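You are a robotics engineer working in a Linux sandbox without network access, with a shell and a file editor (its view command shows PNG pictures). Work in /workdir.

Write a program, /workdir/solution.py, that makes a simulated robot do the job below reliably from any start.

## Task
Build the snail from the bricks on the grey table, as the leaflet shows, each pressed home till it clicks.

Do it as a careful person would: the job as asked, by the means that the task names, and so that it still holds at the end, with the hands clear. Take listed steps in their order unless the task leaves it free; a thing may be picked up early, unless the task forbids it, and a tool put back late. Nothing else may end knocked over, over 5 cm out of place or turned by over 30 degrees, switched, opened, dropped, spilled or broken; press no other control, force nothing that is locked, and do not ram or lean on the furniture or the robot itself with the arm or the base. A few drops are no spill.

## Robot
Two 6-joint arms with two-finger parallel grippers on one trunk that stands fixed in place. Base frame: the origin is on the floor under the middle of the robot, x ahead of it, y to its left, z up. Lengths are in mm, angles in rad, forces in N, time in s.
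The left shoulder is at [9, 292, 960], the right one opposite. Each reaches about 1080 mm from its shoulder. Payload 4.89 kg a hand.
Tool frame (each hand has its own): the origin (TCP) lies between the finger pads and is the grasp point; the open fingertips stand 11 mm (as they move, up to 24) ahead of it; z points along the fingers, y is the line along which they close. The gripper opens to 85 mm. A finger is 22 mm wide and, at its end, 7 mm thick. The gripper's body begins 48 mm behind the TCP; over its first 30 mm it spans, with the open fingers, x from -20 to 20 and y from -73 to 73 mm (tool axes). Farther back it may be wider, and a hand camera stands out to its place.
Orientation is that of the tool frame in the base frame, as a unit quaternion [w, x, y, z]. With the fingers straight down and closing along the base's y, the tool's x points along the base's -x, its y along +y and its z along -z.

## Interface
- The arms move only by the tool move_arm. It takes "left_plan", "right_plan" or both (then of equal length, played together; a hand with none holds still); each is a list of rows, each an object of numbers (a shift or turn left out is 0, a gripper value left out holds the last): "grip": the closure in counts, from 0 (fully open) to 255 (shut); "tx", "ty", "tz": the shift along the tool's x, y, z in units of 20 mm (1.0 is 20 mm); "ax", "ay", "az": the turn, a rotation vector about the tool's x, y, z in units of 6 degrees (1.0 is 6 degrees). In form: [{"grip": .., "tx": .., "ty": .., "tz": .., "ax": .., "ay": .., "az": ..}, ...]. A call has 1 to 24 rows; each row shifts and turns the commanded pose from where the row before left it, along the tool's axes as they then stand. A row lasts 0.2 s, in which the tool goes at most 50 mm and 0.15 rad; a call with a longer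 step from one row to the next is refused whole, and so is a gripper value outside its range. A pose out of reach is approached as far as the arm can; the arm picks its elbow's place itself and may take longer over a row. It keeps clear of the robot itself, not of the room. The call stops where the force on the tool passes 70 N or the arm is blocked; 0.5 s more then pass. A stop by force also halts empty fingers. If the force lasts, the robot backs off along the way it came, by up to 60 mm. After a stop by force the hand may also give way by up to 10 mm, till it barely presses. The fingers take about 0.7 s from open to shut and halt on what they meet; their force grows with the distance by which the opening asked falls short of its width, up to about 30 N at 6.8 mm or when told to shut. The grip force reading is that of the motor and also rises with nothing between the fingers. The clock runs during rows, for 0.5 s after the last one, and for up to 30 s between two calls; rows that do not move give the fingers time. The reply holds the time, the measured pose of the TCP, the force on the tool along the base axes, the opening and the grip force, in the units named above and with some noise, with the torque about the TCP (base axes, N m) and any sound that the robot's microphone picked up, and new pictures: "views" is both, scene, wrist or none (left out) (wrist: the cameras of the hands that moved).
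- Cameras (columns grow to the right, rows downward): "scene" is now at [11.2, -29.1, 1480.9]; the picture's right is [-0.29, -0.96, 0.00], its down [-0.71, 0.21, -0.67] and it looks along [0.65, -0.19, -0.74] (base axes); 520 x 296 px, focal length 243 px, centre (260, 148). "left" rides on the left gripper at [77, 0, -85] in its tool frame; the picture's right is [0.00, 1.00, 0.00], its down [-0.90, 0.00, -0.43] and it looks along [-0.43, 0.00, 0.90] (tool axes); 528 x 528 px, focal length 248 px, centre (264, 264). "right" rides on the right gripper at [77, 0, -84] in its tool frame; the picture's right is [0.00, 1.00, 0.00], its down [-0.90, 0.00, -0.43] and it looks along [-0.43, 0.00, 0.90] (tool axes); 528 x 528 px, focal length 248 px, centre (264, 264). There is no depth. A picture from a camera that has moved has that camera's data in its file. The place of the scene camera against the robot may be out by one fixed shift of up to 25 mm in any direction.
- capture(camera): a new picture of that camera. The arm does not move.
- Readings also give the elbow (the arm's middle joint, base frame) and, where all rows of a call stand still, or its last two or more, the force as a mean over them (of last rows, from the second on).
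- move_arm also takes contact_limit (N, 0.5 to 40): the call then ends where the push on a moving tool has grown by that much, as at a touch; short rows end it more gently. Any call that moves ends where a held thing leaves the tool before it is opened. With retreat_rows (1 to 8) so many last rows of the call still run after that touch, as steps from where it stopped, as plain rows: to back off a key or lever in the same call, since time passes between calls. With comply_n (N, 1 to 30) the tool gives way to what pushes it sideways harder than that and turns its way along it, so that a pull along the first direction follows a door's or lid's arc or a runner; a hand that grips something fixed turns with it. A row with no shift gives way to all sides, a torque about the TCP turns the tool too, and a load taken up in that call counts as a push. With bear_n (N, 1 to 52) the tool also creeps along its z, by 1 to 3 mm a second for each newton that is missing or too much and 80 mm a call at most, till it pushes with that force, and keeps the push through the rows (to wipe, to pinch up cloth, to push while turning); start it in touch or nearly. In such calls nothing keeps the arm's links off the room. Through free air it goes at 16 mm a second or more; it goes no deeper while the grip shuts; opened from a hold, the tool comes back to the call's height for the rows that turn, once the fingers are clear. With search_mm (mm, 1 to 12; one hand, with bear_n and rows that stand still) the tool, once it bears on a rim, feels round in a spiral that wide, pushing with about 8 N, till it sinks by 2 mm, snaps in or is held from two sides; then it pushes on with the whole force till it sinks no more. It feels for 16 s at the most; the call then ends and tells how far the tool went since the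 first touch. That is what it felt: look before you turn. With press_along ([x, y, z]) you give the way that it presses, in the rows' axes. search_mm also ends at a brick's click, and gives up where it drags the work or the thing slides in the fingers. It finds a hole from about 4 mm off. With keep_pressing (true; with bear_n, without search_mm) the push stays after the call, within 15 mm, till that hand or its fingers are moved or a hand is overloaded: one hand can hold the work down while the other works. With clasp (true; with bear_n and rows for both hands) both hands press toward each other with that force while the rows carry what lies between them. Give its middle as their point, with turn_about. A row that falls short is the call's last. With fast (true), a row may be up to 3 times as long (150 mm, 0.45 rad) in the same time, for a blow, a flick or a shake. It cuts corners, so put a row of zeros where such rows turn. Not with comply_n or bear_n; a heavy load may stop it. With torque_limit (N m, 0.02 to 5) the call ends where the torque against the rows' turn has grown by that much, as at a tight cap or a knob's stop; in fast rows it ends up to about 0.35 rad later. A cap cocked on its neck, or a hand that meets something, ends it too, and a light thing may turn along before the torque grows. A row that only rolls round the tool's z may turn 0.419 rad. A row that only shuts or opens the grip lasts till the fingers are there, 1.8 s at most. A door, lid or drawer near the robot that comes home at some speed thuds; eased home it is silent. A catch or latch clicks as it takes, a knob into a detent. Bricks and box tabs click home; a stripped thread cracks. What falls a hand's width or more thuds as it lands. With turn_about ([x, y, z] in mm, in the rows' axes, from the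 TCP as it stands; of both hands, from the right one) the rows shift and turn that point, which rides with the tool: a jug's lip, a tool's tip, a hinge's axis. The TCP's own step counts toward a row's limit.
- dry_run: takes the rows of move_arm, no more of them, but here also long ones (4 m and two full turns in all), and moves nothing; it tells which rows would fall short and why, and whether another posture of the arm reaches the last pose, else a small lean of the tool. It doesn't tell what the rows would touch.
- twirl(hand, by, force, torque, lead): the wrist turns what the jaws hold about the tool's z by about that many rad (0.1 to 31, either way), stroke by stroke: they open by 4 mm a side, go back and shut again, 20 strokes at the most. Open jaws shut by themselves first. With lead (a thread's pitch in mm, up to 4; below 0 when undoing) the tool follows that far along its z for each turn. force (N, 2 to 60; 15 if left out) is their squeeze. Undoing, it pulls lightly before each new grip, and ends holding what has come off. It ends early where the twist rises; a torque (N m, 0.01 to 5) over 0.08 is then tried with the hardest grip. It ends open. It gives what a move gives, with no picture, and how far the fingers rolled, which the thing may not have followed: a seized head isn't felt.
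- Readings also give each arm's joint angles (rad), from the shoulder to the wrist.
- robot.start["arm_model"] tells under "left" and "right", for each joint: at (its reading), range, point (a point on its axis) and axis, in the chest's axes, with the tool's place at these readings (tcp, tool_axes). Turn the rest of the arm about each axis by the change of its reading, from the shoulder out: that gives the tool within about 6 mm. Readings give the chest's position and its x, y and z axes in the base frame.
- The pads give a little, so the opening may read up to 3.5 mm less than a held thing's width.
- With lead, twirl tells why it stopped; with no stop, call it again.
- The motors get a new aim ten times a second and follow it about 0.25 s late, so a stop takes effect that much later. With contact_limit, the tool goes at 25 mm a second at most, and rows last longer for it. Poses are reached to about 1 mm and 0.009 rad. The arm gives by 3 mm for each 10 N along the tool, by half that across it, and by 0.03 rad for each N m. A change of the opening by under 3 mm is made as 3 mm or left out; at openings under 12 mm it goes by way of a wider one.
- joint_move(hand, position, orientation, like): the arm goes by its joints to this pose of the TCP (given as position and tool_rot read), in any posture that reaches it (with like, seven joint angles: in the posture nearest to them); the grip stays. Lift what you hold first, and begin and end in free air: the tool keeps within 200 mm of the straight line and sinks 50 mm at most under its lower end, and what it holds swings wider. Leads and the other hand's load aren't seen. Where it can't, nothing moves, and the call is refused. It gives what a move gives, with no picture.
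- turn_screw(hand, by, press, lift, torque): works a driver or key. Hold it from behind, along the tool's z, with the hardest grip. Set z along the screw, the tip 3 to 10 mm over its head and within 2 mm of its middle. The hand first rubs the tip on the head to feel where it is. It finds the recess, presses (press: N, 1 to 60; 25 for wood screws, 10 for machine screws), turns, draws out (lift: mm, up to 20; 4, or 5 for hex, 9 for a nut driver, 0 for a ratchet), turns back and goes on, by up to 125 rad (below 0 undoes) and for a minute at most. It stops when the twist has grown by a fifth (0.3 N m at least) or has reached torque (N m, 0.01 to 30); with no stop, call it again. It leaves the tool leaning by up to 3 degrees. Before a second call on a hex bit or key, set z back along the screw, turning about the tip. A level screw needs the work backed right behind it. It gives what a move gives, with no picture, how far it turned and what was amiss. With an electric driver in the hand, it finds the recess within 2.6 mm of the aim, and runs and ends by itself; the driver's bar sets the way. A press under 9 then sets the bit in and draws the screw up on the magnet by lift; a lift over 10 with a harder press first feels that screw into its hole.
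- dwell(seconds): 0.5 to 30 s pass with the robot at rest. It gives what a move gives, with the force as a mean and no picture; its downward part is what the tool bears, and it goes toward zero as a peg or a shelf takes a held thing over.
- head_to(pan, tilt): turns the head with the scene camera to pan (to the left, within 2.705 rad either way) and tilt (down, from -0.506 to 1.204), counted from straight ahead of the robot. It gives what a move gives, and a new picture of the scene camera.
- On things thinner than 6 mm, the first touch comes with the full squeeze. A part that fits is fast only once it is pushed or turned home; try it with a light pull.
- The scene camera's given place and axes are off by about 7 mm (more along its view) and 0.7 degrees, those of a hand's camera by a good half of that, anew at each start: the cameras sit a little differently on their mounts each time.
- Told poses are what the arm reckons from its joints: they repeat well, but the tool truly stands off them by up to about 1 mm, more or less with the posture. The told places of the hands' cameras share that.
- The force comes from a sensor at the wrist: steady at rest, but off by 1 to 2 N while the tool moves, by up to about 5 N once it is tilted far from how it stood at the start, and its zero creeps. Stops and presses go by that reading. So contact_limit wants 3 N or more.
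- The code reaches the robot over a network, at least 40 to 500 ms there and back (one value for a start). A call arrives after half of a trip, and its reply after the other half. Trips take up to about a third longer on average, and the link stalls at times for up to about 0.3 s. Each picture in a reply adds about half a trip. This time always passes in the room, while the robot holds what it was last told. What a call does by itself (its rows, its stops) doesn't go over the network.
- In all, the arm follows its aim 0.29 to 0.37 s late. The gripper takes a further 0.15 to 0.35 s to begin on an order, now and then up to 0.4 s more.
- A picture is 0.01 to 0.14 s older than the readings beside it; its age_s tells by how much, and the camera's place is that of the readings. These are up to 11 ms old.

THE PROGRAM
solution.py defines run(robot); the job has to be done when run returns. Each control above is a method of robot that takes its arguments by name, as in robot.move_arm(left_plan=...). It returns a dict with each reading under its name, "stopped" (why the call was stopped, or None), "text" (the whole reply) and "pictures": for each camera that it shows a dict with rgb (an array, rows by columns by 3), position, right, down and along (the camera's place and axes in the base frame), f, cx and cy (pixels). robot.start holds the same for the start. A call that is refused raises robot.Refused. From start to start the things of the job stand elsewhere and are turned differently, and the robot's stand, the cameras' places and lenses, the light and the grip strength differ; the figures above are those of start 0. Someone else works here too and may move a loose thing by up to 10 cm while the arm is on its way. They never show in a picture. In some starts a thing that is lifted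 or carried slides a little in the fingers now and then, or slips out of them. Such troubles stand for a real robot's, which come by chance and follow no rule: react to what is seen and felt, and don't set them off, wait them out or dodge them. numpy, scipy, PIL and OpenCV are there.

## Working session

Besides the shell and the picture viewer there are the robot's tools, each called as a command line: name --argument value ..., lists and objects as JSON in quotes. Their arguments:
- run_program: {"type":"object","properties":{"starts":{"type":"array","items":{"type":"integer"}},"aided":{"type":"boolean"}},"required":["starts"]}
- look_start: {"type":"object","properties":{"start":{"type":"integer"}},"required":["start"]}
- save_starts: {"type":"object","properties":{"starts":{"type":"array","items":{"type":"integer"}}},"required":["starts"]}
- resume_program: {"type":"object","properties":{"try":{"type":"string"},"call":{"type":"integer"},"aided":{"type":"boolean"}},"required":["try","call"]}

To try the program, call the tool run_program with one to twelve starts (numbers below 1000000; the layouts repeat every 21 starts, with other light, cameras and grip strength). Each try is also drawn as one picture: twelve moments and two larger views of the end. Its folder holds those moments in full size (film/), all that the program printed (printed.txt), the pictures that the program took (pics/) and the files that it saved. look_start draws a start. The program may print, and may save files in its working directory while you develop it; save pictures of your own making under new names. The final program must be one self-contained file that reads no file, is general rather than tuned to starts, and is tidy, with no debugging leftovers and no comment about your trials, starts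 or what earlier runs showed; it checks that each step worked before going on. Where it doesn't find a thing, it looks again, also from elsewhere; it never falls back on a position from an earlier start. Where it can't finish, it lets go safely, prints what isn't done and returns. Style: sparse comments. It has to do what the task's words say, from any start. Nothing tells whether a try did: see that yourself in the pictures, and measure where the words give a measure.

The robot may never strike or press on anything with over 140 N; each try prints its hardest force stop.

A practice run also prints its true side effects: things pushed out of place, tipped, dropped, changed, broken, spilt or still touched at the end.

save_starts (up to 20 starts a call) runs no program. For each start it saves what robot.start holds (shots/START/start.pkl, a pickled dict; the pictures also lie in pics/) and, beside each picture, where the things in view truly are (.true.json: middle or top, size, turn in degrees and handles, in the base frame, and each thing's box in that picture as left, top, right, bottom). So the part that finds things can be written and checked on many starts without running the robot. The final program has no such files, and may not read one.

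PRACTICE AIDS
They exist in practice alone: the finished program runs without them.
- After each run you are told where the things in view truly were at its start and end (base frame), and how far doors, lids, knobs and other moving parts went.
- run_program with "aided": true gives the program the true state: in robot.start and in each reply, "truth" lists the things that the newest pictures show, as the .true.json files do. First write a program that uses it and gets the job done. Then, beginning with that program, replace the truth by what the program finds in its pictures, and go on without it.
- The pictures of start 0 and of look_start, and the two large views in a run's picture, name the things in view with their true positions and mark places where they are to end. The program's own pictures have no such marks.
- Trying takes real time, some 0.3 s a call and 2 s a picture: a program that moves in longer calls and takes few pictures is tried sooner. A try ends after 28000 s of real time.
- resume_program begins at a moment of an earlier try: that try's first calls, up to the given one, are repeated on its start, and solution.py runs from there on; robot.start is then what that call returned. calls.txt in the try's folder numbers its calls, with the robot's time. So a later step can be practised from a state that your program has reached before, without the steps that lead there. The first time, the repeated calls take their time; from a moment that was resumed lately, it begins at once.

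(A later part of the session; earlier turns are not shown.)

```bash
cd /workdir && cat src/d_table.py
```

```text
# ---------------------------------------------------------------- what is where

class Brick:
    def __init__(self, colour, kind, pose):
        self.colour, self.kind, self.shape, self.pose = colour, kind, SHAPES[kind], pose
        self.seen = None

    @property
    def middle(self):
        return apply(self.pose, self.shape.middle)

    @property
    def upright(self):
        return self.pose[2, 2] > 0.995


class Table:
    """The things on the table, kept up to date from the pictures."""

    def __init__(self):
        self.level = self.leaflet = self.plate = None
        self.built, self.loose, self.ground = [], [], []
        self.plate_seen, self.spill, self.lost_at = False, 0.12, None

    def structure(self):
        return [(part.shape, self.plate @ part.pose) for part in self.built]

    def missing(self):
        wanted = [step[:2] for step in SNAIL[len(self.built):]]
        for brick in self.loose:
            if (brick.colour, brick.kind) in wanted:
                wanted.remove((brick.colour, brick.kind))
        return wanted

    def over_plate(self, point, margin=8):
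        return (abs(apply(inv(self.plate), point)[:2]) < SHAPES["plate"].size[:2] / 2 + margin).all()

    def footprint(self, view):
        """A level frame in the middle of what the view shows well."""
        ahead = view.pose[:3, 2] / max(-view.pose[2, 2], 0.5) * (view.eye[2] - self.level)
        return frame([*(view.eye + ahead * 0.6)[:2], self.level])

    def guess_plate(self, view):
        """The pose whose outline takes in the most green and the least grey."""
        plane, cells = self.footprint(view), np.arange(-360, 361, 3.0)
        points = apply(plane, box(cells, cells, [THICK + 1])).reshape(len(cells), len(cells), 3)
        worth = np.choose(view.colour, [-1.0 if c == "white" else float(c == "green") for c in COLOURS]) * view.free
        worth = sample(worth.astype(np.float32), view.project(points)) * 9
        worth[(points - view.eye) @ view.pose[:3, 2] < 30] = 0
        half = SHAPES["plate"].size[:2] / 2

        def within(T, places):
            return np.clip((half - abs(apply(inv(T), places)[..., :2])).min(-1) / 3 + 0.5, 0, 1)

        known = -np.inf if self.plate is None else (worth * within(self.plate, points)).sum()
        best, pose = max(known + 700, 2500), self.plate
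        if worth.clip(min=0).sum() > best:
            patch = box(cells[88:-88], cells[88:-88], [0]).reshape(65, 65, 3)
            for yaw in np.arange(0, np.pi, 0.06):
                score = cv2.filter2D(worth, -1, within(flat(0, 0, 0, yaw), patch), borderType=cv2.BORDER_CONSTANT)
                if score.max() > best:
                    best, place = score.max(), points[np.unravel_index(score.argmax(), score.shape)]
                    before = 0 if self.plate is None else yaw_of(self.plate)
                    pose = flat(*place[:2], self.level, before + wrap(yaw - before, np.pi))
        return pose

    def fit_plate(self, view, blockers=(), height=0.4):
        T = self.guess_plate(view)
        if T is None:
            return None
        reaches = (3, 1.5, 1) if T is self.plate and height < 1 else (6, 4, 2, 1)
        fit = Fit([view], SHAPES["plate"], frame([*T[:2, 3], self.level], T[:3, :3]), (5, 5, height, 1e-5, 1e-5, 0.1),
                  blockers, reaches, parts=[(part.shape, part.pose) for part in self.built])
        enough = 14 if T is not self.plate else 2 if fit.edge_share > 0.6 else 6
        return fit if fit.sound and len(fit.studs) >= enough else None

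    def judge(self, view, mask, brick):
        """Fits the brick to the view; returns how much of it is in view and how well it agrees."""
        colour = COLOURS.index(brick.colour)
        seen, fill, _ = overlap(view, brick.shape, brick.pose, colour, mask)
        if seen < 0.5 or fill < 0.4:
            return brick.pose, seen, 0.0
        start = flat(*brick.pose[:3, 3], 0)
        fit = Fit([view], brick.shape, brick.pose, (5, 5, 1e-3, 1e-5, 1e-5, 0.15), axes=start)
        seen, fill, spill = overlap(view, brick.shape, fit.T, colour, mask)
        studs = fit.stud_share if fit.due and brick.upright else fit.edge_share
        return fit.T, seen, (2 * studs + fit.edge_share + fill) / 4 - spill / 2

    def stud_guesses(self, view, mask, wanted):
        """Upright bricks that pairs of studs hint at."""
        plane = self.footprint(view) @ frame(UP * (HIGH + STUD))
        xy = StudMap(view, plane, (240, 240), 0.5).studs()
        studs = apply(plane, np.c_[xy, np.zeros(len(xy))])
        if len(studs) < 2:
            return
        studs = studs[(sample(mask, view.project(studs), cv2.INTER_NEAREST) > 0) & view.shows(studs)]
        for i, j in np.argwhere(abs(cdist(studs, studs) - PITCH) < 1.3):
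            across = studs[j] - studs[i]
            between = studs[i] + across * [[0.25], [0.5], [0.75]]
            colours = sample(view.colour, view.project(between), cv2.INTER_NEAREST)
            pair = flat(*between[1, :2], self.level, np.arctan2(-across[0], across[1]))
            for colour, kind in wanted:
                if COLOURS.index(colour) == colours.max():
                    T = pair @ frame([-SHAPES[kind].studs[0, 0], 0, 0])
                    if (cdist(apply(T, SHAPES[kind].studs), studs).min(1) < 2.5).mean() > 0.7:
                        yield Brick(colour, kind, T)

    def accept(self, view, mask, guesses):
        """Takes the best of the guesses in, as far as they stand the test and beat the bricks known there."""
        ranked = []
        for brick in [*self.loose, *guesses]:
            seen, fill, spill = overlap(view, brick.shape, brick.pose, COLOURS.index(brick.colour), mask)
            if brick.seen is view:
                ranked.append((fill - spill + (0.05 if brick.upright else 2), brick))
            elif (brick not in self.loose and seen > 0.85 and fill > 0.6 and spill < self.spill
                  and self.sharp(view, brick.middle) and not self.over_plate(brick.middle)):
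                ranked.append((fill - spill, brick))
        taken = []
        for _, brick in sorted(ranked, key=lambda entry: -entry[0]):
            if brick.seen is not view and all(norm(brick.middle - other.middle) > 28 for other in taken):
                brick.pose, _, agreement = self.judge(view, mask, brick)
                if agreement > 0.8:
                    brick.seen = view
                    self.add(brick)
            taken += [brick] * (brick.seen is view)

    def add(self, brick):
        self.loose = [other for other in self.loose if norm(other.middle - brick.middle) > 22]
        twins = [other for other in self.loose if (other.colour, other.kind) == (brick.colour, brick.kind)]
        if twins and (brick.colour, brick.kind) not in self.missing():
            self.loose.remove(min(twins, key=lambda other: norm(other.middle - brick.middle)))
        self.loose.append(brick)
        self.ground.append(brick.middle[:2])

    @staticmethod
    def sharp(view, point):
        sight = view.eye - point
        return norm(sight) < 340 and unit(sight)[2] > 0.45

    def update(self, view, held=()):
        """Brings the plate and the loose bricks up to date; held lists shapes that are in neither."""
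        fit = self.fit_plate(view, [*held, *((brick.shape, brick.pose) for brick in self.loose)])
        self.plate_seen = fit is not None
        if fit:
            self.plate = flat(*fit.T[:3, 3], yaw_of(fit.T))
            self.ground.extend(apply(self.plate, box((-60, 60), (-30, 30), [0]))[:, :2])

        def unhidden(height):
            mask = view.free.copy()
            for shape, T in [*held, *(part for part in self.structure() if part[1][2, 3] + HIGH > height)]:
                view.paint(mask, apply(T, shape.outline), 0)
            return mask

        for brick in list(self.loose):
            if self.sharp(view, brick.middle):
                pose, seen, agreement = self.judge(view, unhidden(brick.middle[2] - 4), brick)
                brick.seen = view if agreement > 0.75 else None
                if brick.seen:
                    brick.pose = pose
                elif seen > 0.85:
                    self.loose.remove(brick)
        mask, wanted = unhidden(self.level), sorted({step[:2] for step in SNAIL[len(self.built):]})
        self.accept(view, mask, self.stud_guesses(view, mask, wanted))

    def resting_place(self, view, pixel):
        """Where the middle of a brick that shows at the pixel would lie, on the snail or beside it."""
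        points = np.array([view.on_level(pixel, self.level + z) for z in range(100, 11, -4)])
        borne = np.arange(len(points)) == len(points) - 1
        for shape, T in self.structure():
            borne |= outside(shape.bounds, apply(inv(T), points - UP * 10)) < 0
        return points[borne.argmax()]

    def strays(self, view, colour, crisp=0.06):
        """Patches of the colour that no known brick accounts for: their places and outlines."""
        known = np.zeros_like(view.free)
        parts = [(part, self.plate @ part.pose) for part in self.built]
        parts.sort(key=lambda entry: (entry[0].layer, -norm(entry[1][:3, 3] - view.eye)))
        for brick, T in parts + [(b, b.pose) for b in self.loose if colour in (b.colour, "white")]:
            alike = colour in (brick.colour, "white")
            if (T[:3, 3] - view.eye) @ view.pose[:3, 2] > 60:
                view.paint(known, apply(T, brick.shape.outline if alike else brick.shape.corners), int(alike))
        mask = view.pixels_of(colour) * (1 - cv2.dilate(known, np.ones((3, 3))))
        mask = cv2.morphologyEx(mask, cv2.MORPH_OPEN, np.ones((2, 2) if colour == "white" else (5, 5)))
        count, labels = cv2.connectedComponents(cv2.dilate(mask, np.ones((5, 5))))
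        found = []
        for k in np.nonzero(np.bincount((labels * mask).ravel(), minlength=count)[1:] > 40)[0] + 1:
            outline = cv2.convexHull(cv2.findNonZero(np.uint8(labels * mask == k)))[:, 0]
            middle, sides, _ = cv2.minAreaRect(outline)
            place = self.resting_place(view, middle)
            narrow, wide = np.sort(sides) * ((place - view.eye) @ view.pose[:3, 2]) / view.f
            behind = apply(inv(self.leaflet.foot), place)[1]
            if (narrow > 12 and 20 < wide < 130 and -330 < behind < Leaflet.DEPTH and self.sharp(view, place)
                    and (colour != "white" or view.crispness(outline) > crisp)):
                found.append((place, outline))
        return found

    def guess_poses(self, views, colour, shape, place):
        """Poses in any attitude, those whose outlines best match the stray patches in the views first."""
        patches = []
        for view in views:
            near = [(norm(view.project(p) - view.project(place)), outline) for p, outline in
                    self.strays(view, colour, 0.03)]
            if near and min(near, key=lambda entry: entry[0])[0] < 70:
                patches.append((view, min(near, key=lambda entry: entry[0])[1]))
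        if len(patches) < 2:
            return []
        ring = np.array([heading(a)[:2] for a in np.arange(16) * np.pi / 8])
        tilts = [turn(heading(a) * tilt) for tilt in np.arange(7) * np.pi / 6
                 for a in np.linspace(0, 2 * np.pi, max(round(14 * np.sin(tilt)), 1), endpoint=False)]
        axes = np.array([tilt @ turn(UP * a) for tilt in tilts for a in np.arange(0, shape.symmetry - 0.1, np.pi / 8)])
        points = place + (shape.outline - shape.middle) @ axes.transpose(0, 2, 1)
        shifts = np.zeros((len(axes), 3))
        for _ in range(3):
            misses = np.hstack([(outline @ ring.T).max(0) - (view.project(points + shifts[:, None]) @ ring.T).max(1)
                                for view, outline in patches])
            at = place + shifts.mean(0)
            rates = np.vstack([ring @ (view.project(at + np.eye(3)) - view.project(at)).T for view, _ in patches])
            shifts += misses @ np.linalg.pinv(rates).T
        order = np.argsort(np.log1p((misses / 2) ** 2).sum(1))
        return [frame(place + shifts[k] - axes[k] @ shape.middle, axes[k]) for k in order]

    def identify(self, views, colour, place):
        """The missing brick of the colour that lies near the place in whatever attitude, if there is one."""
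        blockers, best, brick = [*self.structure(), *((b.shape, b.pose) for b in self.loose)], 0.75, None
        for kind in {kind for c, kind in self.missing() if c == colour}:
            shape = SHAPES[kind]
            poses = self.guess_poses(views, colour, shape, place)
            resting = [T for T in poses[14:] if colour == "white" and abs(wrap(T[2, 2], 1)) < 0.05]
            for T in poses[:14] + resting:
                gap = apply(T, shape.outline)[:, 2].min() - self.level
                T = raised(T, -gap) if gap < 0 or (gap < 14 and not self.over_plate(T[:3, 3], 25)) else T
                fit = Fit(views, shape, T, (6, 6, 4, 0.3, 0.3, 0.3), blockers, (7, 5, 3, 2, 1.7),
                          frame(apply(T, shape.middle)))
                sunk = self.level - apply(fit.T, shape.outline)[:, 2].min()
                agreement = fit.edge_share + (len(fit.studs) - fit.due / 2) / (2 * fit.due + 6) - max(sunk - 2, 0) / 10
                if agreement > best:
                    best, brick = agreement, Brick(colour, kind, fit.T)

        def studs_seen(T):
            found = [find_studs(view, brick.shape, T, blockers, 2) for view in views]
            return sum(len(studs) - 0.6 * due for studs, _, due in found)

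        if brick and brick.kind != "slope":
            ends = np.eye(4), frame(UP * HIGH, turn((np.pi, 0, 0)))
            spins = np.arange(6 if brick.kind == "round" else 1) * np.pi / 12
            brick.pose = max((brick.pose @ end @ flat(0, 0, 0, a) for end in ends for a in spins), key=studs_seen)
        print("   identify", colour, round(best, 2), brick and (brick.kind, brick.middle, brick.pose[2, 2].round(2)))  #DEV
        return brick

    def clearance(self, points, radius=0.0, skip=()):
        """How far balls round the points keep from the table top and from everything on and behind it."""
        points = points.reshape(-1, 3)
        least = min(points[:, 2].min() - self.level, outside(self.leaflet.planes, points).min() - 4,
                    outside(self.leaflet.wall, points).min() - 8)
        low = points[points[:, 2] < self.level + 120 + radius]
        things = [(brick.shape, brick.pose) for brick in self.loose if brick not in skip]
        if self.plate is not None:
            things += [(part.shape, self.plate @ part.pose) for part in self.built if part not in skip]
            things.append((SHAPES["plate"], self.plate))
        for shape, T in things:
            near = low[norm(low[:, :2] - T[:2, 3]) < shape.size[0] + 40 + radius]
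            if len(near):
                least = min(least, outside(shape.bounds, apply(inv(T), near)).min())
        return least - radius

    def inland(self, points):
        """How far places lie within the part of the table where things were seen to stand."""
        return -outside(ConvexHull(np.array(self.ground)).equations, points[:, :2])
```

```bash
cd /workdir && cat src/f_build.py
```

```text
# ---------------------------------------------------------------- building

OPENING, DEPTH = 46, 4.7


def backed(T, distance):
    return T @ frame(-UP * distance)


def upright_pitch(hold):
    """The pitch of the tool at which the brick in it stands upright."""
    return np.arctan2(-hold[0, 2], -hold[2, 2])


def landing_pitches(hold, pitch):
    """Costs and pitches that leave a brick, taken at this pitch, upright, a quarter turn nearer to it, or as it lay."""
    upright = upright_pitch(hold)
    tilt = abs(wrap(upright - pitch))
    aims = [(upright, 0.85 if 2 < tilt < 2.7 else 0.7, 0)]
    if tilt > 2.7:
        aims.append((upright - np.copysign(np.pi / 2, upright), 0.25, 4))
    if tilt > 0.7:
        aims.append((pitch, 0.01, 10))
    return [(extra + down ** 2 + 2.5 * abs(aim - down), down) for aim, within, extra in aims
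            for down in {np.clip(aim, -limit, limit) for limit in (0.55, 0.7, 0.85, 0.98)} if abs(aim - down) < within]


class Step:
    """One brick of the snail, with its seat in the plate's frame and its grips in its own."""

    def __init__(self, colour, kind, along, layer, spin, press):
        self.colour, self.kind, self.shape, self.layer = colour, kind, SHAPES[kind], layer
        self.pose = flat(along, 0, THICK + layer * HIGH, spin)
        self.press = np.array([press, 0, HIGH + STUD])
        place = self.shape.middle + (max(press, 13 - self.shape.size[0] / 2), 0, fingertip(32) - DEPTH)
        self.grips = [tool_pose(place, yaw) for yaw in (0, np.pi)]

    def __str__(self):
        return f"{self.colour} {self.kind}"


class Builder(Worker):
    def __init__(self, robot, hand):
        super().__init__(robot, hand)
        self.steps, self.clicks_before, self.failed_grasps = [Step(*entry) for entry in SNAIL], 0, []

    @property
    def clicked(self):
        return self.arm.clicks > self.clicks_before

    @property
    def firm(self):
        return self.arm.clicks - self.arm.pops >= len(self.table.built)

    def prepare(self, target):
        self.first_plate(self.scout(target))
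        for _ in range(5):
            try:
                if self.calibrate(self.touch_plate()):
                    self.search(lambda: not self.table.missing())
                    return
            except Mishap as mishap:
                print("again:", mishap)
            self.find_plate()
        raise GiveUp("the plate could not be measured")

    def seat_grips(self, step, plate):
        """The step's grips with which the hand has room at its seat."""
        skip = [*self.table.loose, *self.table.built]
        return [grip for grip in step.grips
                if self.slack([raised(plate @ step.pose @ grip, h) for h in (6, 45)], OPENING, skip) > 7]

    def workable(self, plate):
        return all(self.seat_grips(step, plate) for step in self.steps[len(self.table.built):])

    def move_plate(self):
        """Slides the plate to the nearest place where the hand has room and reach all over it."""
        table, shape = self.table, SHAPES["plate"]
        corners, options = apply(table.plate, shape.corners), []
        for drag in sorted(box(np.arange(-195, 200, 15), np.arange(-195, 200, 15), [0]), key=norm)[1:]:
            swept = planes_of(np.vstack([corners, corners + drag]) * (1, 1, 9) - UP * (8 * table.level + 20))
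            if (table.inland(corners + drag).min() > -25 and len(options) < 25
                    and outside(table.leaflet.planes, corners + drag).min() > 20
                    and all(self.workable(frame(drag - unit(drag) * spare) @ table.plate) for spare in (15, 0))):
                in_way = [b for b in table.loose if outside(swept, apply(b.pose, b.shape.edge)).min() < 8]
                options.append((norm(drag) + 80 * len(in_way), drag, in_way, swept))
        if not options:
            raise GiveUp("there is no room for the plate")
        _, drag, in_way, swept = min(options, key=lambda option: option[0])
        if in_way:
            return self.relocate(in_way[0], swept)
        planned = table.plate
        self.fingers_on_plate(drag)
        self.see()
        if not table.plate_seen or norm(table.plate[:2, 3] - planned[:2, 3]) > 8:
            raise Mishap("the plate has moved")
        self.shift(raised(self.arm.aim, -5))
        self.shift(frame(drag) @ self.arm.aim, 10)
        table.plate = frame(drag) @ table.plate
        self.shift(raised(self.arm.aim, 45))
        self.find_plate()

    def room_to_grasp(self, brick, T, gap):
        if any(norm(T[:3, 3] - F[:3, 3]) < 4 and abs(T[:3, 1] @ F[:3, 1]) > 0.95 for F in self.failed_grasps):
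            return 0.0
        return self.slack([backed(T, d) for d in (0, 15, 40)], gap, [brick])

    def plain_grasps(self, brick, step, grips):
        """Grasps from above that suit the seat, the least turning first."""
        arm, options = self.arm, []
        for grip, yaw in itertools.product(grips, np.arange(0, 6, brick.shape.symmetry)):
            pose = brick.pose @ flat(0, 0, 0, yaw)
            T = pose @ grip
            room = self.room_to_grasp(brick, T, OPENING)
            if room > 2 and brick.pose[2, 2] > 0.9:
                now, there, seat = (arm.posture(P)[2] for P in (arm.aim, T, self.table.plate @ step.pose @ grip))
                blind = abs(apply(step.pose @ grip, self.camera[:3, 3])[0]) > 100
                options.append((abs(there - now) + abs(seat - there) + 3 * blind - room, T, inv(T) @ pose))
        return [option[1:] for option in sorted(options, key=lambda option: option[0])]

    def any_grasps(self, brick, choosy=False):
        """Clear grasps from any side, those first that let the brick be put down most nearly upright.

        Each is a tool pose, the brick's pose in the hand, the width, the opening, and the pitch to put it down."""
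        shape, options = brick.shape, []
        middle = apply(brick.pose, shape.middle - (2.6 * (brick.kind == "slope"), 0, 0))
        middle[2] = max(middle[2], self.table.level + shape.middle[2])
        for angle in np.arange(0, 6.2, np.pi / (12 if brick.kind == "round" else 2)):
            across, lengthwise = brick.pose[:3, :3] @ heading(angle), abs(np.cos(angle)) > 0.5
            width, wedge = shape.size[0 if lengthwise else 1], lengthwise and brick.kind == "slope"
            if abs(across[2]) > (0.14 if brick.kind == "round" else 0.6):
                continue
            ahead = unit(np.cross(across, UP))
            level = frame(middle, np.c_[-ahead, across, np.cross(across, ahead)])
            for pitch, depth in itertools.product(np.arange(-7, 8) * 0.14, (DEPTH + 4 * wedge, 1.5, -1.5)):
                square = backed(level @ frame(axes=turn((0, -pitch, 0))), fingertip(width) - depth)
                hold = inv(square) @ brick.pose
                effort = pitch ** 2 + 0.2 * abs(pitch) + 0.2 * max(pitch, 0) + width / 100 + 2 * wedge - depth / 15
                options += [(effort + cost + 2 * abs(skew), skew, square, hold, width, down)
                            for cost, down in landing_pitches(hold, pitch) for skew in (0, -0.2, 0.2, -0.4, 0.4)]
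        options.sort(key=lambda option: option[0])
        if choosy:
            options = [option for option in options[:60] if option[0] < 9]
        for _, skew, square, hold, width, down in options:
            T = flat(*middle, skew) @ frame(-middle) @ square
            opening = min(width / np.cos(skew) + 22 * abs(skew) + 14, 85)
            if all(self.room_to_grasp(brick, T, gap) > 2 + choosy for gap in (width, opening)):
                yield T, hold, width, opening, down

    def take(self, brick, T, hold, width=32, opening=OPENING):
        arm, table, planned = self.arm, self.table, brick.pose
        self.travel(backed(T, 38), gap=opening, look=True)
        if self.see() is not brick.seen and brick in table.loose:
            if self.look_at(brick.middle, 190) and self.see() is not brick.seen and brick in table.loose:
                table.loose.remove(brick)
            if brick in table.loose:
                self.travel(backed(T, 38), gap=opening)
        if brick not in table.loose:
            raise Mishap(f"the {brick.colour} {brick.kind} is not where it was")
        T = brick.pose @ inv(planned) @ T
        if self.slack([T], opening, [brick]) < 1:
            raise Mishap("no room for the fingers")
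        self.failed_grasps.append(T)
        self.shift(backed(T, 20))
        if self.shift(T, 4, contact_limit=5):
            self.shift(backed(T, 40))
            raise Mishap("the fingers met something")
        self.grasp(brick, hold, width)
        self.failed_grasps.clear()
        table.loose.remove(brick)
        self.shift(raised(arm.aim, 38), 20)

    def grasp(self, brick, hold, width):
        arm = self.arm
        arm.grip(0)
        if abs(arm.gap - width) > 3.5:
            arm.grip(min(width + 20, 85))
            self.shift(backed(arm.aim, 40))
            raise Mishap(f"the grip missed the {brick.colour} {brick.kind}")
        self.held, self.hold = brick, inv(arm.pose) @ arm.aim @ hold

    def release(self, gap=OPENING, look=False):
        self.held = None
        self.arm.grip(gap, look)

    def free_spots(self, brick, keep_off=()):
        table, radius = self.table, norm(brick.shape.size[:2]) / 2
        spots = apply(table.leaflet.foot, box(np.arange(-700, 701, 20), np.arange(-400, 101, 20), [3]))
        spots = spots[(table.inland(spots) > 0) & (abs(norm(spots - self.arm.base) - 700) < 200)]
        things = [(b.shape, b.pose) for b in table.loose if b is not brick] + [(SHAPES["plate"], table.plate)]
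        room = [outside(shape.planes, apply(inv(T), spots)) for shape, T in things]
        room += [outside(planes, spots) - 20 for planes in (table.leaflet.planes, *keep_off)]
        room = np.min([*room, table.inland(spots) + 22], axis=0) - radius
        cost = norm(spots - brick.middle) - 12 * room.clip(max=30)
        chosen = []
        for k in np.argsort(cost):
            if room[k] > 6 and len(chosen) < 10 and all(norm(spots[k] - other) > 35 for other in chosen):
                chosen.append(spots[k] - UP * 3)
        return chosen

    def landings(self, brick, hold, pitch, opening, spots, yaw):
        """Tool poses that put the brick down on the spots, the least turning first."""
        attitude = tool_pose(0, 0, pitch)
        feet = apply(attitude @ hold, brick.shape.outline)[:, 2].min()
        height = -min(feet, min(apply(attitude, hand_points(gap))[:, 2].min() for gap in (32, round(opening))) - 3)
        if height + feet > 7:
            return
        attitude[:3, 3] = UP * height - apply(attitude @ hold, brick.shape.middle) * (1, 1, 0)
        for spot, change in itertools.product(spots, sorted(np.arange(-5, 7) * np.pi / 6, key=abs)):
            T = flat(*spot, yaw + change) @ attitude
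            if self.slack([T, raised(T, 30), backed(T, 40)], opening, [brick]) > 2:
                yield T

    def relocate(self, brick, *keep_off):
        """Carries a brick to a free place, from where it can be taken for its seat or turned up further."""
        table = self.table
        step = next(s for s in self.steps[len(table.built):] if (s.colour, s.kind) == (brick.colour, brick.kind))
        grips, spots = self.seat_grips(step, table.plate) or step.grips, self.free_spots(brick, keep_off)
        hopeless = set()
        for T, hold, width, opening, pitch in self.any_grasps(brick):
            if (hold.tobytes(), pitch) in hopeless:
                continue
            hopeless.add((hold.tobytes(), pitch))
            for down in self.landings(brick, hold, pitch, opening, spots, yaw_of(T) + np.pi):
                there, old = down @ hold, brick.pose
                if there[2, 2] > 0.6:
                    brick.pose = flat(*there[:2, 3], table.level, yaw_of(there))
                    suits = self.plain_grasps(brick, step, grips)
                else:
                    brick.pose = there
                    suits = next(self.any_grasps(brick, choosy=True), None)
                brick.pose = old
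                if suits:
                    print("relocate", step, old[2, 2].round(2), "pitch", np.arcsin(-T[2, 0]).round(2), round(pitch, 2), "left", there[2, 2].round(2), round(width))  #DEV
                    self.take(brick, T, hold, width, opening)
                    return self.set_down(down, opening)
        raise GiveUp(f"the {brick.colour} {brick.kind} cannot be taken")

    def set_down(self, T, opening):
        arm, table = self.arm, self.table
        self.travel(raised(T, 30))
        self.shift(raised(T, 14))
        self.shift(raised(T, -5), 2, contact_limit=3)
        table.lost_at = apply(arm.pose @ self.hold, self.held.shape.middle)
        self.release(opening)
        self.shift(raised(backed(arm.aim, 35), 20))
        self.search(lambda: not table.missing(), table.lost_at, 1)

    def put_aside(self):
        arm, brick = self.arm, self.held
        pitch = np.clip(upright_pitch(self.hold), -0.85, 0.85)
        opening = min(arm.gap + 14, 85)
        for T in self.landings(brick, self.hold, pitch, opening, self.free_spots(brick), yaw_of(arm.aim) + np.pi):
            if self.route(raised(T, 30), arm.gap):
                return self.set_down(T, opening)
        raise GiveUp("there is no place to put the brick down")

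    def fit_between_fingers(self, view, shape, T, sigma, reaches):
        view.paint(view.free, apply(T, shape.outline), 1)
        fit = Fit([view], shape, T, sigma, self.table.structure(), reaches, frame(T[:3, 3], self.arm.pose[:3, :3]))
        return fit.T if (fit.sound and fit.edge_share > 0.4) or fit.edge_share > 0.85 else None

    def check_hold(self, view):
        """Measures how the brick sits between the fingers; small changes of depth and tilt are taken for noise."""
        shape, before = self.held.shape, self.arm.pose @ self.hold
        spin = 0.15 if self.held.kind == "round" else 0.015
        for tilt in (0.025, 0.2):
            T = self.fit_between_fingers(view, shape, before, (4, 1.5, 4, 0.01, tilt, spin), (5, 3, 1.5, 1))
            if T is not None:
                break
        else:
            return False
        print("   hold", (inv(before) @ T)[:3, 3], 100 * rotvec((inv(before) @ T)[:3, :3]))  #DEV
        if abs(T[2, 3] - before[2, 3]) < 1.5 and norm(T[:3, 2] - before[:3, 2]) < 0.05:
            steady = self.fit_between_fingers(view, shape, before, (4, 1.5, 0.15, 0.003, 0.003, spin), (4, 1.5, 1))
            T = T if steady is None else steady
        self.hold = inv(self.arm.pose) @ T
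        return True

    def hover(self, step, height, aside=0.0):
        return self.table.plate @ frame([aside, 0, height]) @ step.pose @ inv(self.hold)

    def offset(self, step, pose):
        """A brick's pose against its seat: the shift in the base axes, and the worst miss of its corners."""
        seat = self.table.plate @ step.pose
        corners = step.shape.corners[step.shape.corners[:, 2] == 0]
        misses = apply(pose, corners) - apply(seat, corners)
        return misses.mean(0), round(norm(misses[:, :2]).max(), 2)

    def sight(self):
        """One picture for both the held brick and the plate."""
        view = self.view()
        if not self.check_hold(view):
            raise Mishap("the brick has shifted in the fingers")
        self.table.update(view, [(self.held.shape, self.arm.pose @ self.hold)])
        if not self.table.plate_seen:
            raise Mishap("the plate has moved")

    def align(self, step):
        """Brings the held brick just over its studs, keeping off a neighbour on the way down."""
        arm, table = self.arm, self.table
        beside = [part.pose[0, 3] for part in table.built if part.layer == step.layer]
        aside = 2 * np.sign(step.pose[0, 3] - beside[0]) if beside else 0
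        for _ in range(4):
            self.travel(self.hover(step, 34, aside), look=True)
            self.sight()
            if self.offset(step, arm.pose @ self.hold)[1] < 12:
                break
        self.shift(self.hover(step, 28, aside))
        if self.shift(self.hover(step, 8, aside), 4, contact_limit=5, look=True) and not self.clicked:
            raise Mishap("the brick met something on its way down")

    def centre(self, step):
        arm = self.arm
        self.sight()
        self.shift(self.hover(step, 6.5))
        for _ in range(6):
            miss = self.offset(step, arm.pose @ self.hold)[0] * (1, 1, 0)
            if abs(miss).max() < 0.55:
                break
            self.shift(frame(-np.round(miss * 0.95)) @ arm.aim)

    def measure(self, step, pose, home=False):
        """Where a brick lies that is home, or that rests somewhere on the studs of its seat."""
        view = self.view()
        self.table.update(view, [(step.shape, pose)])
        seat = self.table.plate @ step.pose
        if home:
            pose = self.fit_between_fingers(view, step.shape, seat, (1, 1, 0.01, 1e-4, 1e-4, 0.005), (2, 1))
        else:
            pose = self.fit_between_fingers(view, step.shape, frame([*pose[:2, 3], seat[2, 3] + 2.5], pose[:3, :3]),
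                                            (4, 4, 2, 0.02, 0.02, 0.2), (6, 3, 1.5, 1))
        print("   measure", home, self.table.plate_seen, pose is not None and self.offset(step, pose))  #DEV
        return pose if self.table.plate_seen else None

    def top_pose(self, step):
        """The shut fingertips on the studs of a brick that is home."""
        arm, seat = self.arm, self.table.plate @ step.pose
        grips = self.seat_grips(step, self.table.plate) or step.grips
        axes = max(((seat @ grip)[:3, :3] for grip in grips), key=lambda axes: axes[:, 0] @ arm.aim[:3, 0])
        return frame(apply(seat, step.press) + UP * fingertip(0), axes)

    def press_top(self, step):
        """Presses on the studs with shut fingers, and harder if the brick is down but has not clicked."""
        arm, top = self.arm, self.top_pose(step)
        lean = (self.table.plate @ step.pose)[:3, 0] * 0.1 * (step.kind == "slope")
        way, self.clicks_before = arm.bearing(top) + lean, arm.clicks
        self.shift(raised(top, 16))
        arm.grip(0)
        self.move([frame(way * d if d > 0 else -UP * d) @ top for d in np.arange(-13.5, 27, 2.5)], contact_limit=34)
        print("   top", self.clicked, round(arm.pose[2, 3] - top[2, 3], 1), arm.reply["right_wrist_force"])  #DEV
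        if not self.clicked and arm.pose[2, 3] < top[2, 3] + 1.6:
            arm.follow([arm.aim] * 12, bear_n=52, press_along=[float(v) for v in unit(way) @ arm.aim[:3, :3]])
            print("hard top", self.clicked, round(arm.pose[2, 3] - top[2, 3], 1), arm.reply["right_wrist_force"])  #DEV
            self.shift(frame(-way * 36) @ arm.aim, 12)
            arm.aim = arm.pose
        self.shift(raised(top, 12))
        self.shift(raised(top, 12), gap=OPENING, look=True)

    def bear_down(self, start, free, lead_in=()):
        """Pushes the held brick down from start, where it has about the free way to go."""
        slant = self.arm.bearing(start) + UP
        poses = [frame(slant * max(d - free, 0) - UP * d) @ start for d in np.arange(1.4, free + 13, 1.4)]
        self.move([*lead_in, *poses], contact_limit=14, look=True)

    def press_held(self, step):
        """Presses the brick onto its studs with the fingers; returns whether the studs have entered."""
        arm = self.arm
        self.centre(step)
        print("   hover", self.offset(step, arm.pose @ self.hold))  #DEV
        self.bear_down(arm.aim, self.offset(step, arm.pose @ self.hold)[0][2] - 2)
        print("   press", self.clicked, self.offset(step, arm.pose @ self.hold), arm.reply["right_wrist_force"])  #DEV
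        if self.clicked:
            return True
        felt = self.offset(step, arm.pose @ self.hold)[0][2]
        pose = self.measure(step, arm.pose @ self.hold)
        if pose is not None:
            self.hold = inv(arm.pose) @ pose
        shift, miss = self.offset(step, arm.pose @ self.hold)
        height, tippy = (felt + shift[2]) / 2, step.kind == "slope"
        if height > (1.5 if tippy else 3.1) and miss < 2:
            start, middle = arm.pose[2, 3], frame(-shift * (0.7, 0.7, 0)) @ arm.aim
            circle = [frame(heading(k * np.pi / 6) * 1.4 - UP * (1.5 + k / 8)) @ middle for k in range(13)]
            self.bear_down(raised(middle, -1.6), 1.5, circle)
            height += arm.pose[2, 3] - start
            print("   wiggle", self.clicked, round(height, 1), self.offset(step, arm.pose @ self.hold))  #DEV
        return self.clicked or height < 1.5 or (height < 3.7 and miss < 2 and not tippy)

    def seat(self, step):
        """Presses the held brick home, in the fingers or else from above."""
        arm, brick = self.arm, self.held
        self.clicks_before = arm.clicks
        self.align(step)
        for attempt in range(6):
            if self.clicked or self.press_held(step) or attempt in (2, 4):
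                pose = arm.pose @ self.hold
                self.table.lost_at = pose[:3, 3]
                self.release(look=self.clicked)
                if not self.clicked:
                    self.press_top(step)
                if self.clicked:
                    return self.count_in(step)
                pose = self.measure(step, pose)
                if pose is None:
                    raise Mishap(f"the {step} left its seat")
                shift, miss = self.offset(step, pose)
                if max(shift[2], miss) < 1.5:
                    return self.count_in(step)
                self.shift(pose @ inv(self.hold), 8)
                self.grasp(brick, self.hold, 32)
            self.shift(raised(arm.pose, 6), look=True)
        raise Mishap(f"the {step} did not go home")

    def firm_up(self):
        """Presses on the topmost bricks till there has been a click for each brick and for each pop."""
        table = self.table
        for step in reversed(table.built):
            if not self.firm and self.slack([raised(self.top_pose(step), 3)], 0) > 1.5:
                print("firm up", step)  #DEV
                self.travel(raised(self.top_pose(step), 30), gap=OPENING, look=True)
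                self.see()
                if not table.plate_seen:
                    raise Mishap("the plate has moved")
                self.press_top(step)

    def count_in(self, step):
        """Bricks click with a little play, so the seats on this one follow where it has come to sit."""
        table = self.table
        pose = self.measure(step, table.plate @ step.pose, home=True)
        if pose is not None:
            change = inv(table.plate) @ pose @ inv(step.pose)
            for part in [step, *(s for s in self.steps if s.layer > step.layer
                                 and abs(s.pose[0, 3] - step.pose[0, 3]) < step.shape.size[0] / 2)]:
                part.pose = change @ part.pose
        table.built.append(step)
        self.shift(raised(self.arm.aim, 28))
        self.firm_up()

    def advance(self):
        """Does the next thing that the next brick needs."""
        table = self.table
        step = self.steps[len(table.built)]

        def bricks():
            return [brick for brick in table.loose if (brick.colour, brick.kind) == (step.colour, step.kind)]

        if not self.workable(table.plate):
            print("move plate")  #DEV
            return self.move_plate()
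        if not self.search(bricks, table.lost_at):
            raise GiveUp(f"the {step} was not found")
        grips = self.seat_grips(step, table.plate)
        choice = [brick for brick in table.loose if table.over_plate(brick.middle)] or bricks()
        for brick in sorted(set(choice) & set(bricks()), key=lambda b: norm(b.middle - table.plate[:3, 3])):
            for T, hold in self.plain_grasps(brick, step, grips)[:1]:
                print(" take", step, self.arm.reply["time_s"])  #DEV
                self.take(brick, T, hold)
                return self.seat(step)
        self.relocate(min(choice, key=lambda b: norm(b.middle - self.arm.base)))

    def recover(self):
        """Gets clear, makes sure of the plate and frees the hand."""
        arm, table = self.arm, self.table
        self.shift(raised(arm.pose, max(table.level + 90 - arm.pose[2, 3], 25)))
        self.find_plate()
        if self.held:
            self.put_aside()
        else:
            self.search(lambda: not table.missing(), table.lost_at, 1)

    def build(self):
        built, mishaps = self.table.built, []
        troubled, last_presses = False, 2
        for _ in range(90):
            try:
                if troubled:
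                    self.recover()
                elif len(built) < len(self.steps):
                    self.advance()
                elif self.firm:
                    return
                elif last_presses:
                    last_presses -= 1
                    self.firm_up()
                else:
                    raise GiveUp("a brick has not clicked home")
                troubled = False
            except (Mishap, self.arm.robot.Refused) as mishap:
                print("again:", mishap)
                troubled = True
                mishaps.append(len(built))
                if mishaps.count(len(built)) > 11:
                    break
        raise GiveUp("too many mishaps")

    def withdraw(self):
        """Puts down what the hand still holds, and lifts it clear."""
        arm = self.arm
            if self.held:
                self.put_aside()
        if self.held:
            arm.go(raised(arm.aim, self.table.level + 20 - arm.aim[2, 3]), 3, contact_limit=4)
            self.release(arm.gap + 14)
        if self.table.level is not None:
            arm.go(raised(arm.aim, np.clip(self.table.level + 200 - arm.aim[2, 3], 0, 120)))


def find_work(robot):
    """Roughly where the green plate lies, from the head's camera."""
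    reply = robot.start
    for pan in (None, -0.7, 0.7, 0):
        if pan is not None:
            reply = robot.head_to(pan=pan, tilt=0.8)
        view = View(reply["pictures"]["scene"])
        _, _, stats, middles = cv2.connectedComponentsWithStats(np.uint8(view.colour == COLOURS.index("green")))
        places, areas = view.on_level(middles[1:], 750), stats[1:, cv2.CC_STAT_AREA]
        areas = areas * (norm(places[:, :2]) < 1300)
        if len(areas) and areas.max() > 40:
            places = places[areas > 0.4 * areas.max()]
            return places[norm(places[:, :2]).argmin()]
    raise GiveUp("the plate was not found")


def run(robot):
    builder = None
    try:
        target = find_work(robot)
        hand, idle = ("left", "right") if target[1] > 0 else ("right", "left")
        other = Arm(robot, idle)
        other.go(frame([330, np.sign(other.base[1]) * 130, 1250], other.pose[:3, :3]))
        builder = Builder(robot, hand)
        builder.prepare(target)
        t = builder.table; print(' level', round(t.level, 2), 'mount', builder.mount[:3, 3], 'leaflet', len(builder.sheet_views[1][0]), t.leaflet.foot[:3, 3], np.degrees(yaw_of(t.leaflet.foot)).round(1), t.leaflet.printed.round(), np.degrees(np.arcsin(t.leaflet.face[2, 2])).round(1), t.missing(), builder.arm.reply['time_s'])  #DEV
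        builder.build()
    except Exception as reason:
        print("stopped:", reason)
        import traceback; isinstance(reason, GiveUp) or print(' ' + traceback.format_exc())  #DEV
    if builder:
        builder.withdraw()
    left = [f"{colour} {kind}" for colour, kind, *_ in SNAIL[len(builder.table.built) if builder else 0:]]
    if left:
        print("not built in:", ", ".join(left))
    else:
        print("the snail is built" if builder.firm else "all bricks are in place, but not all are pressed home")
```

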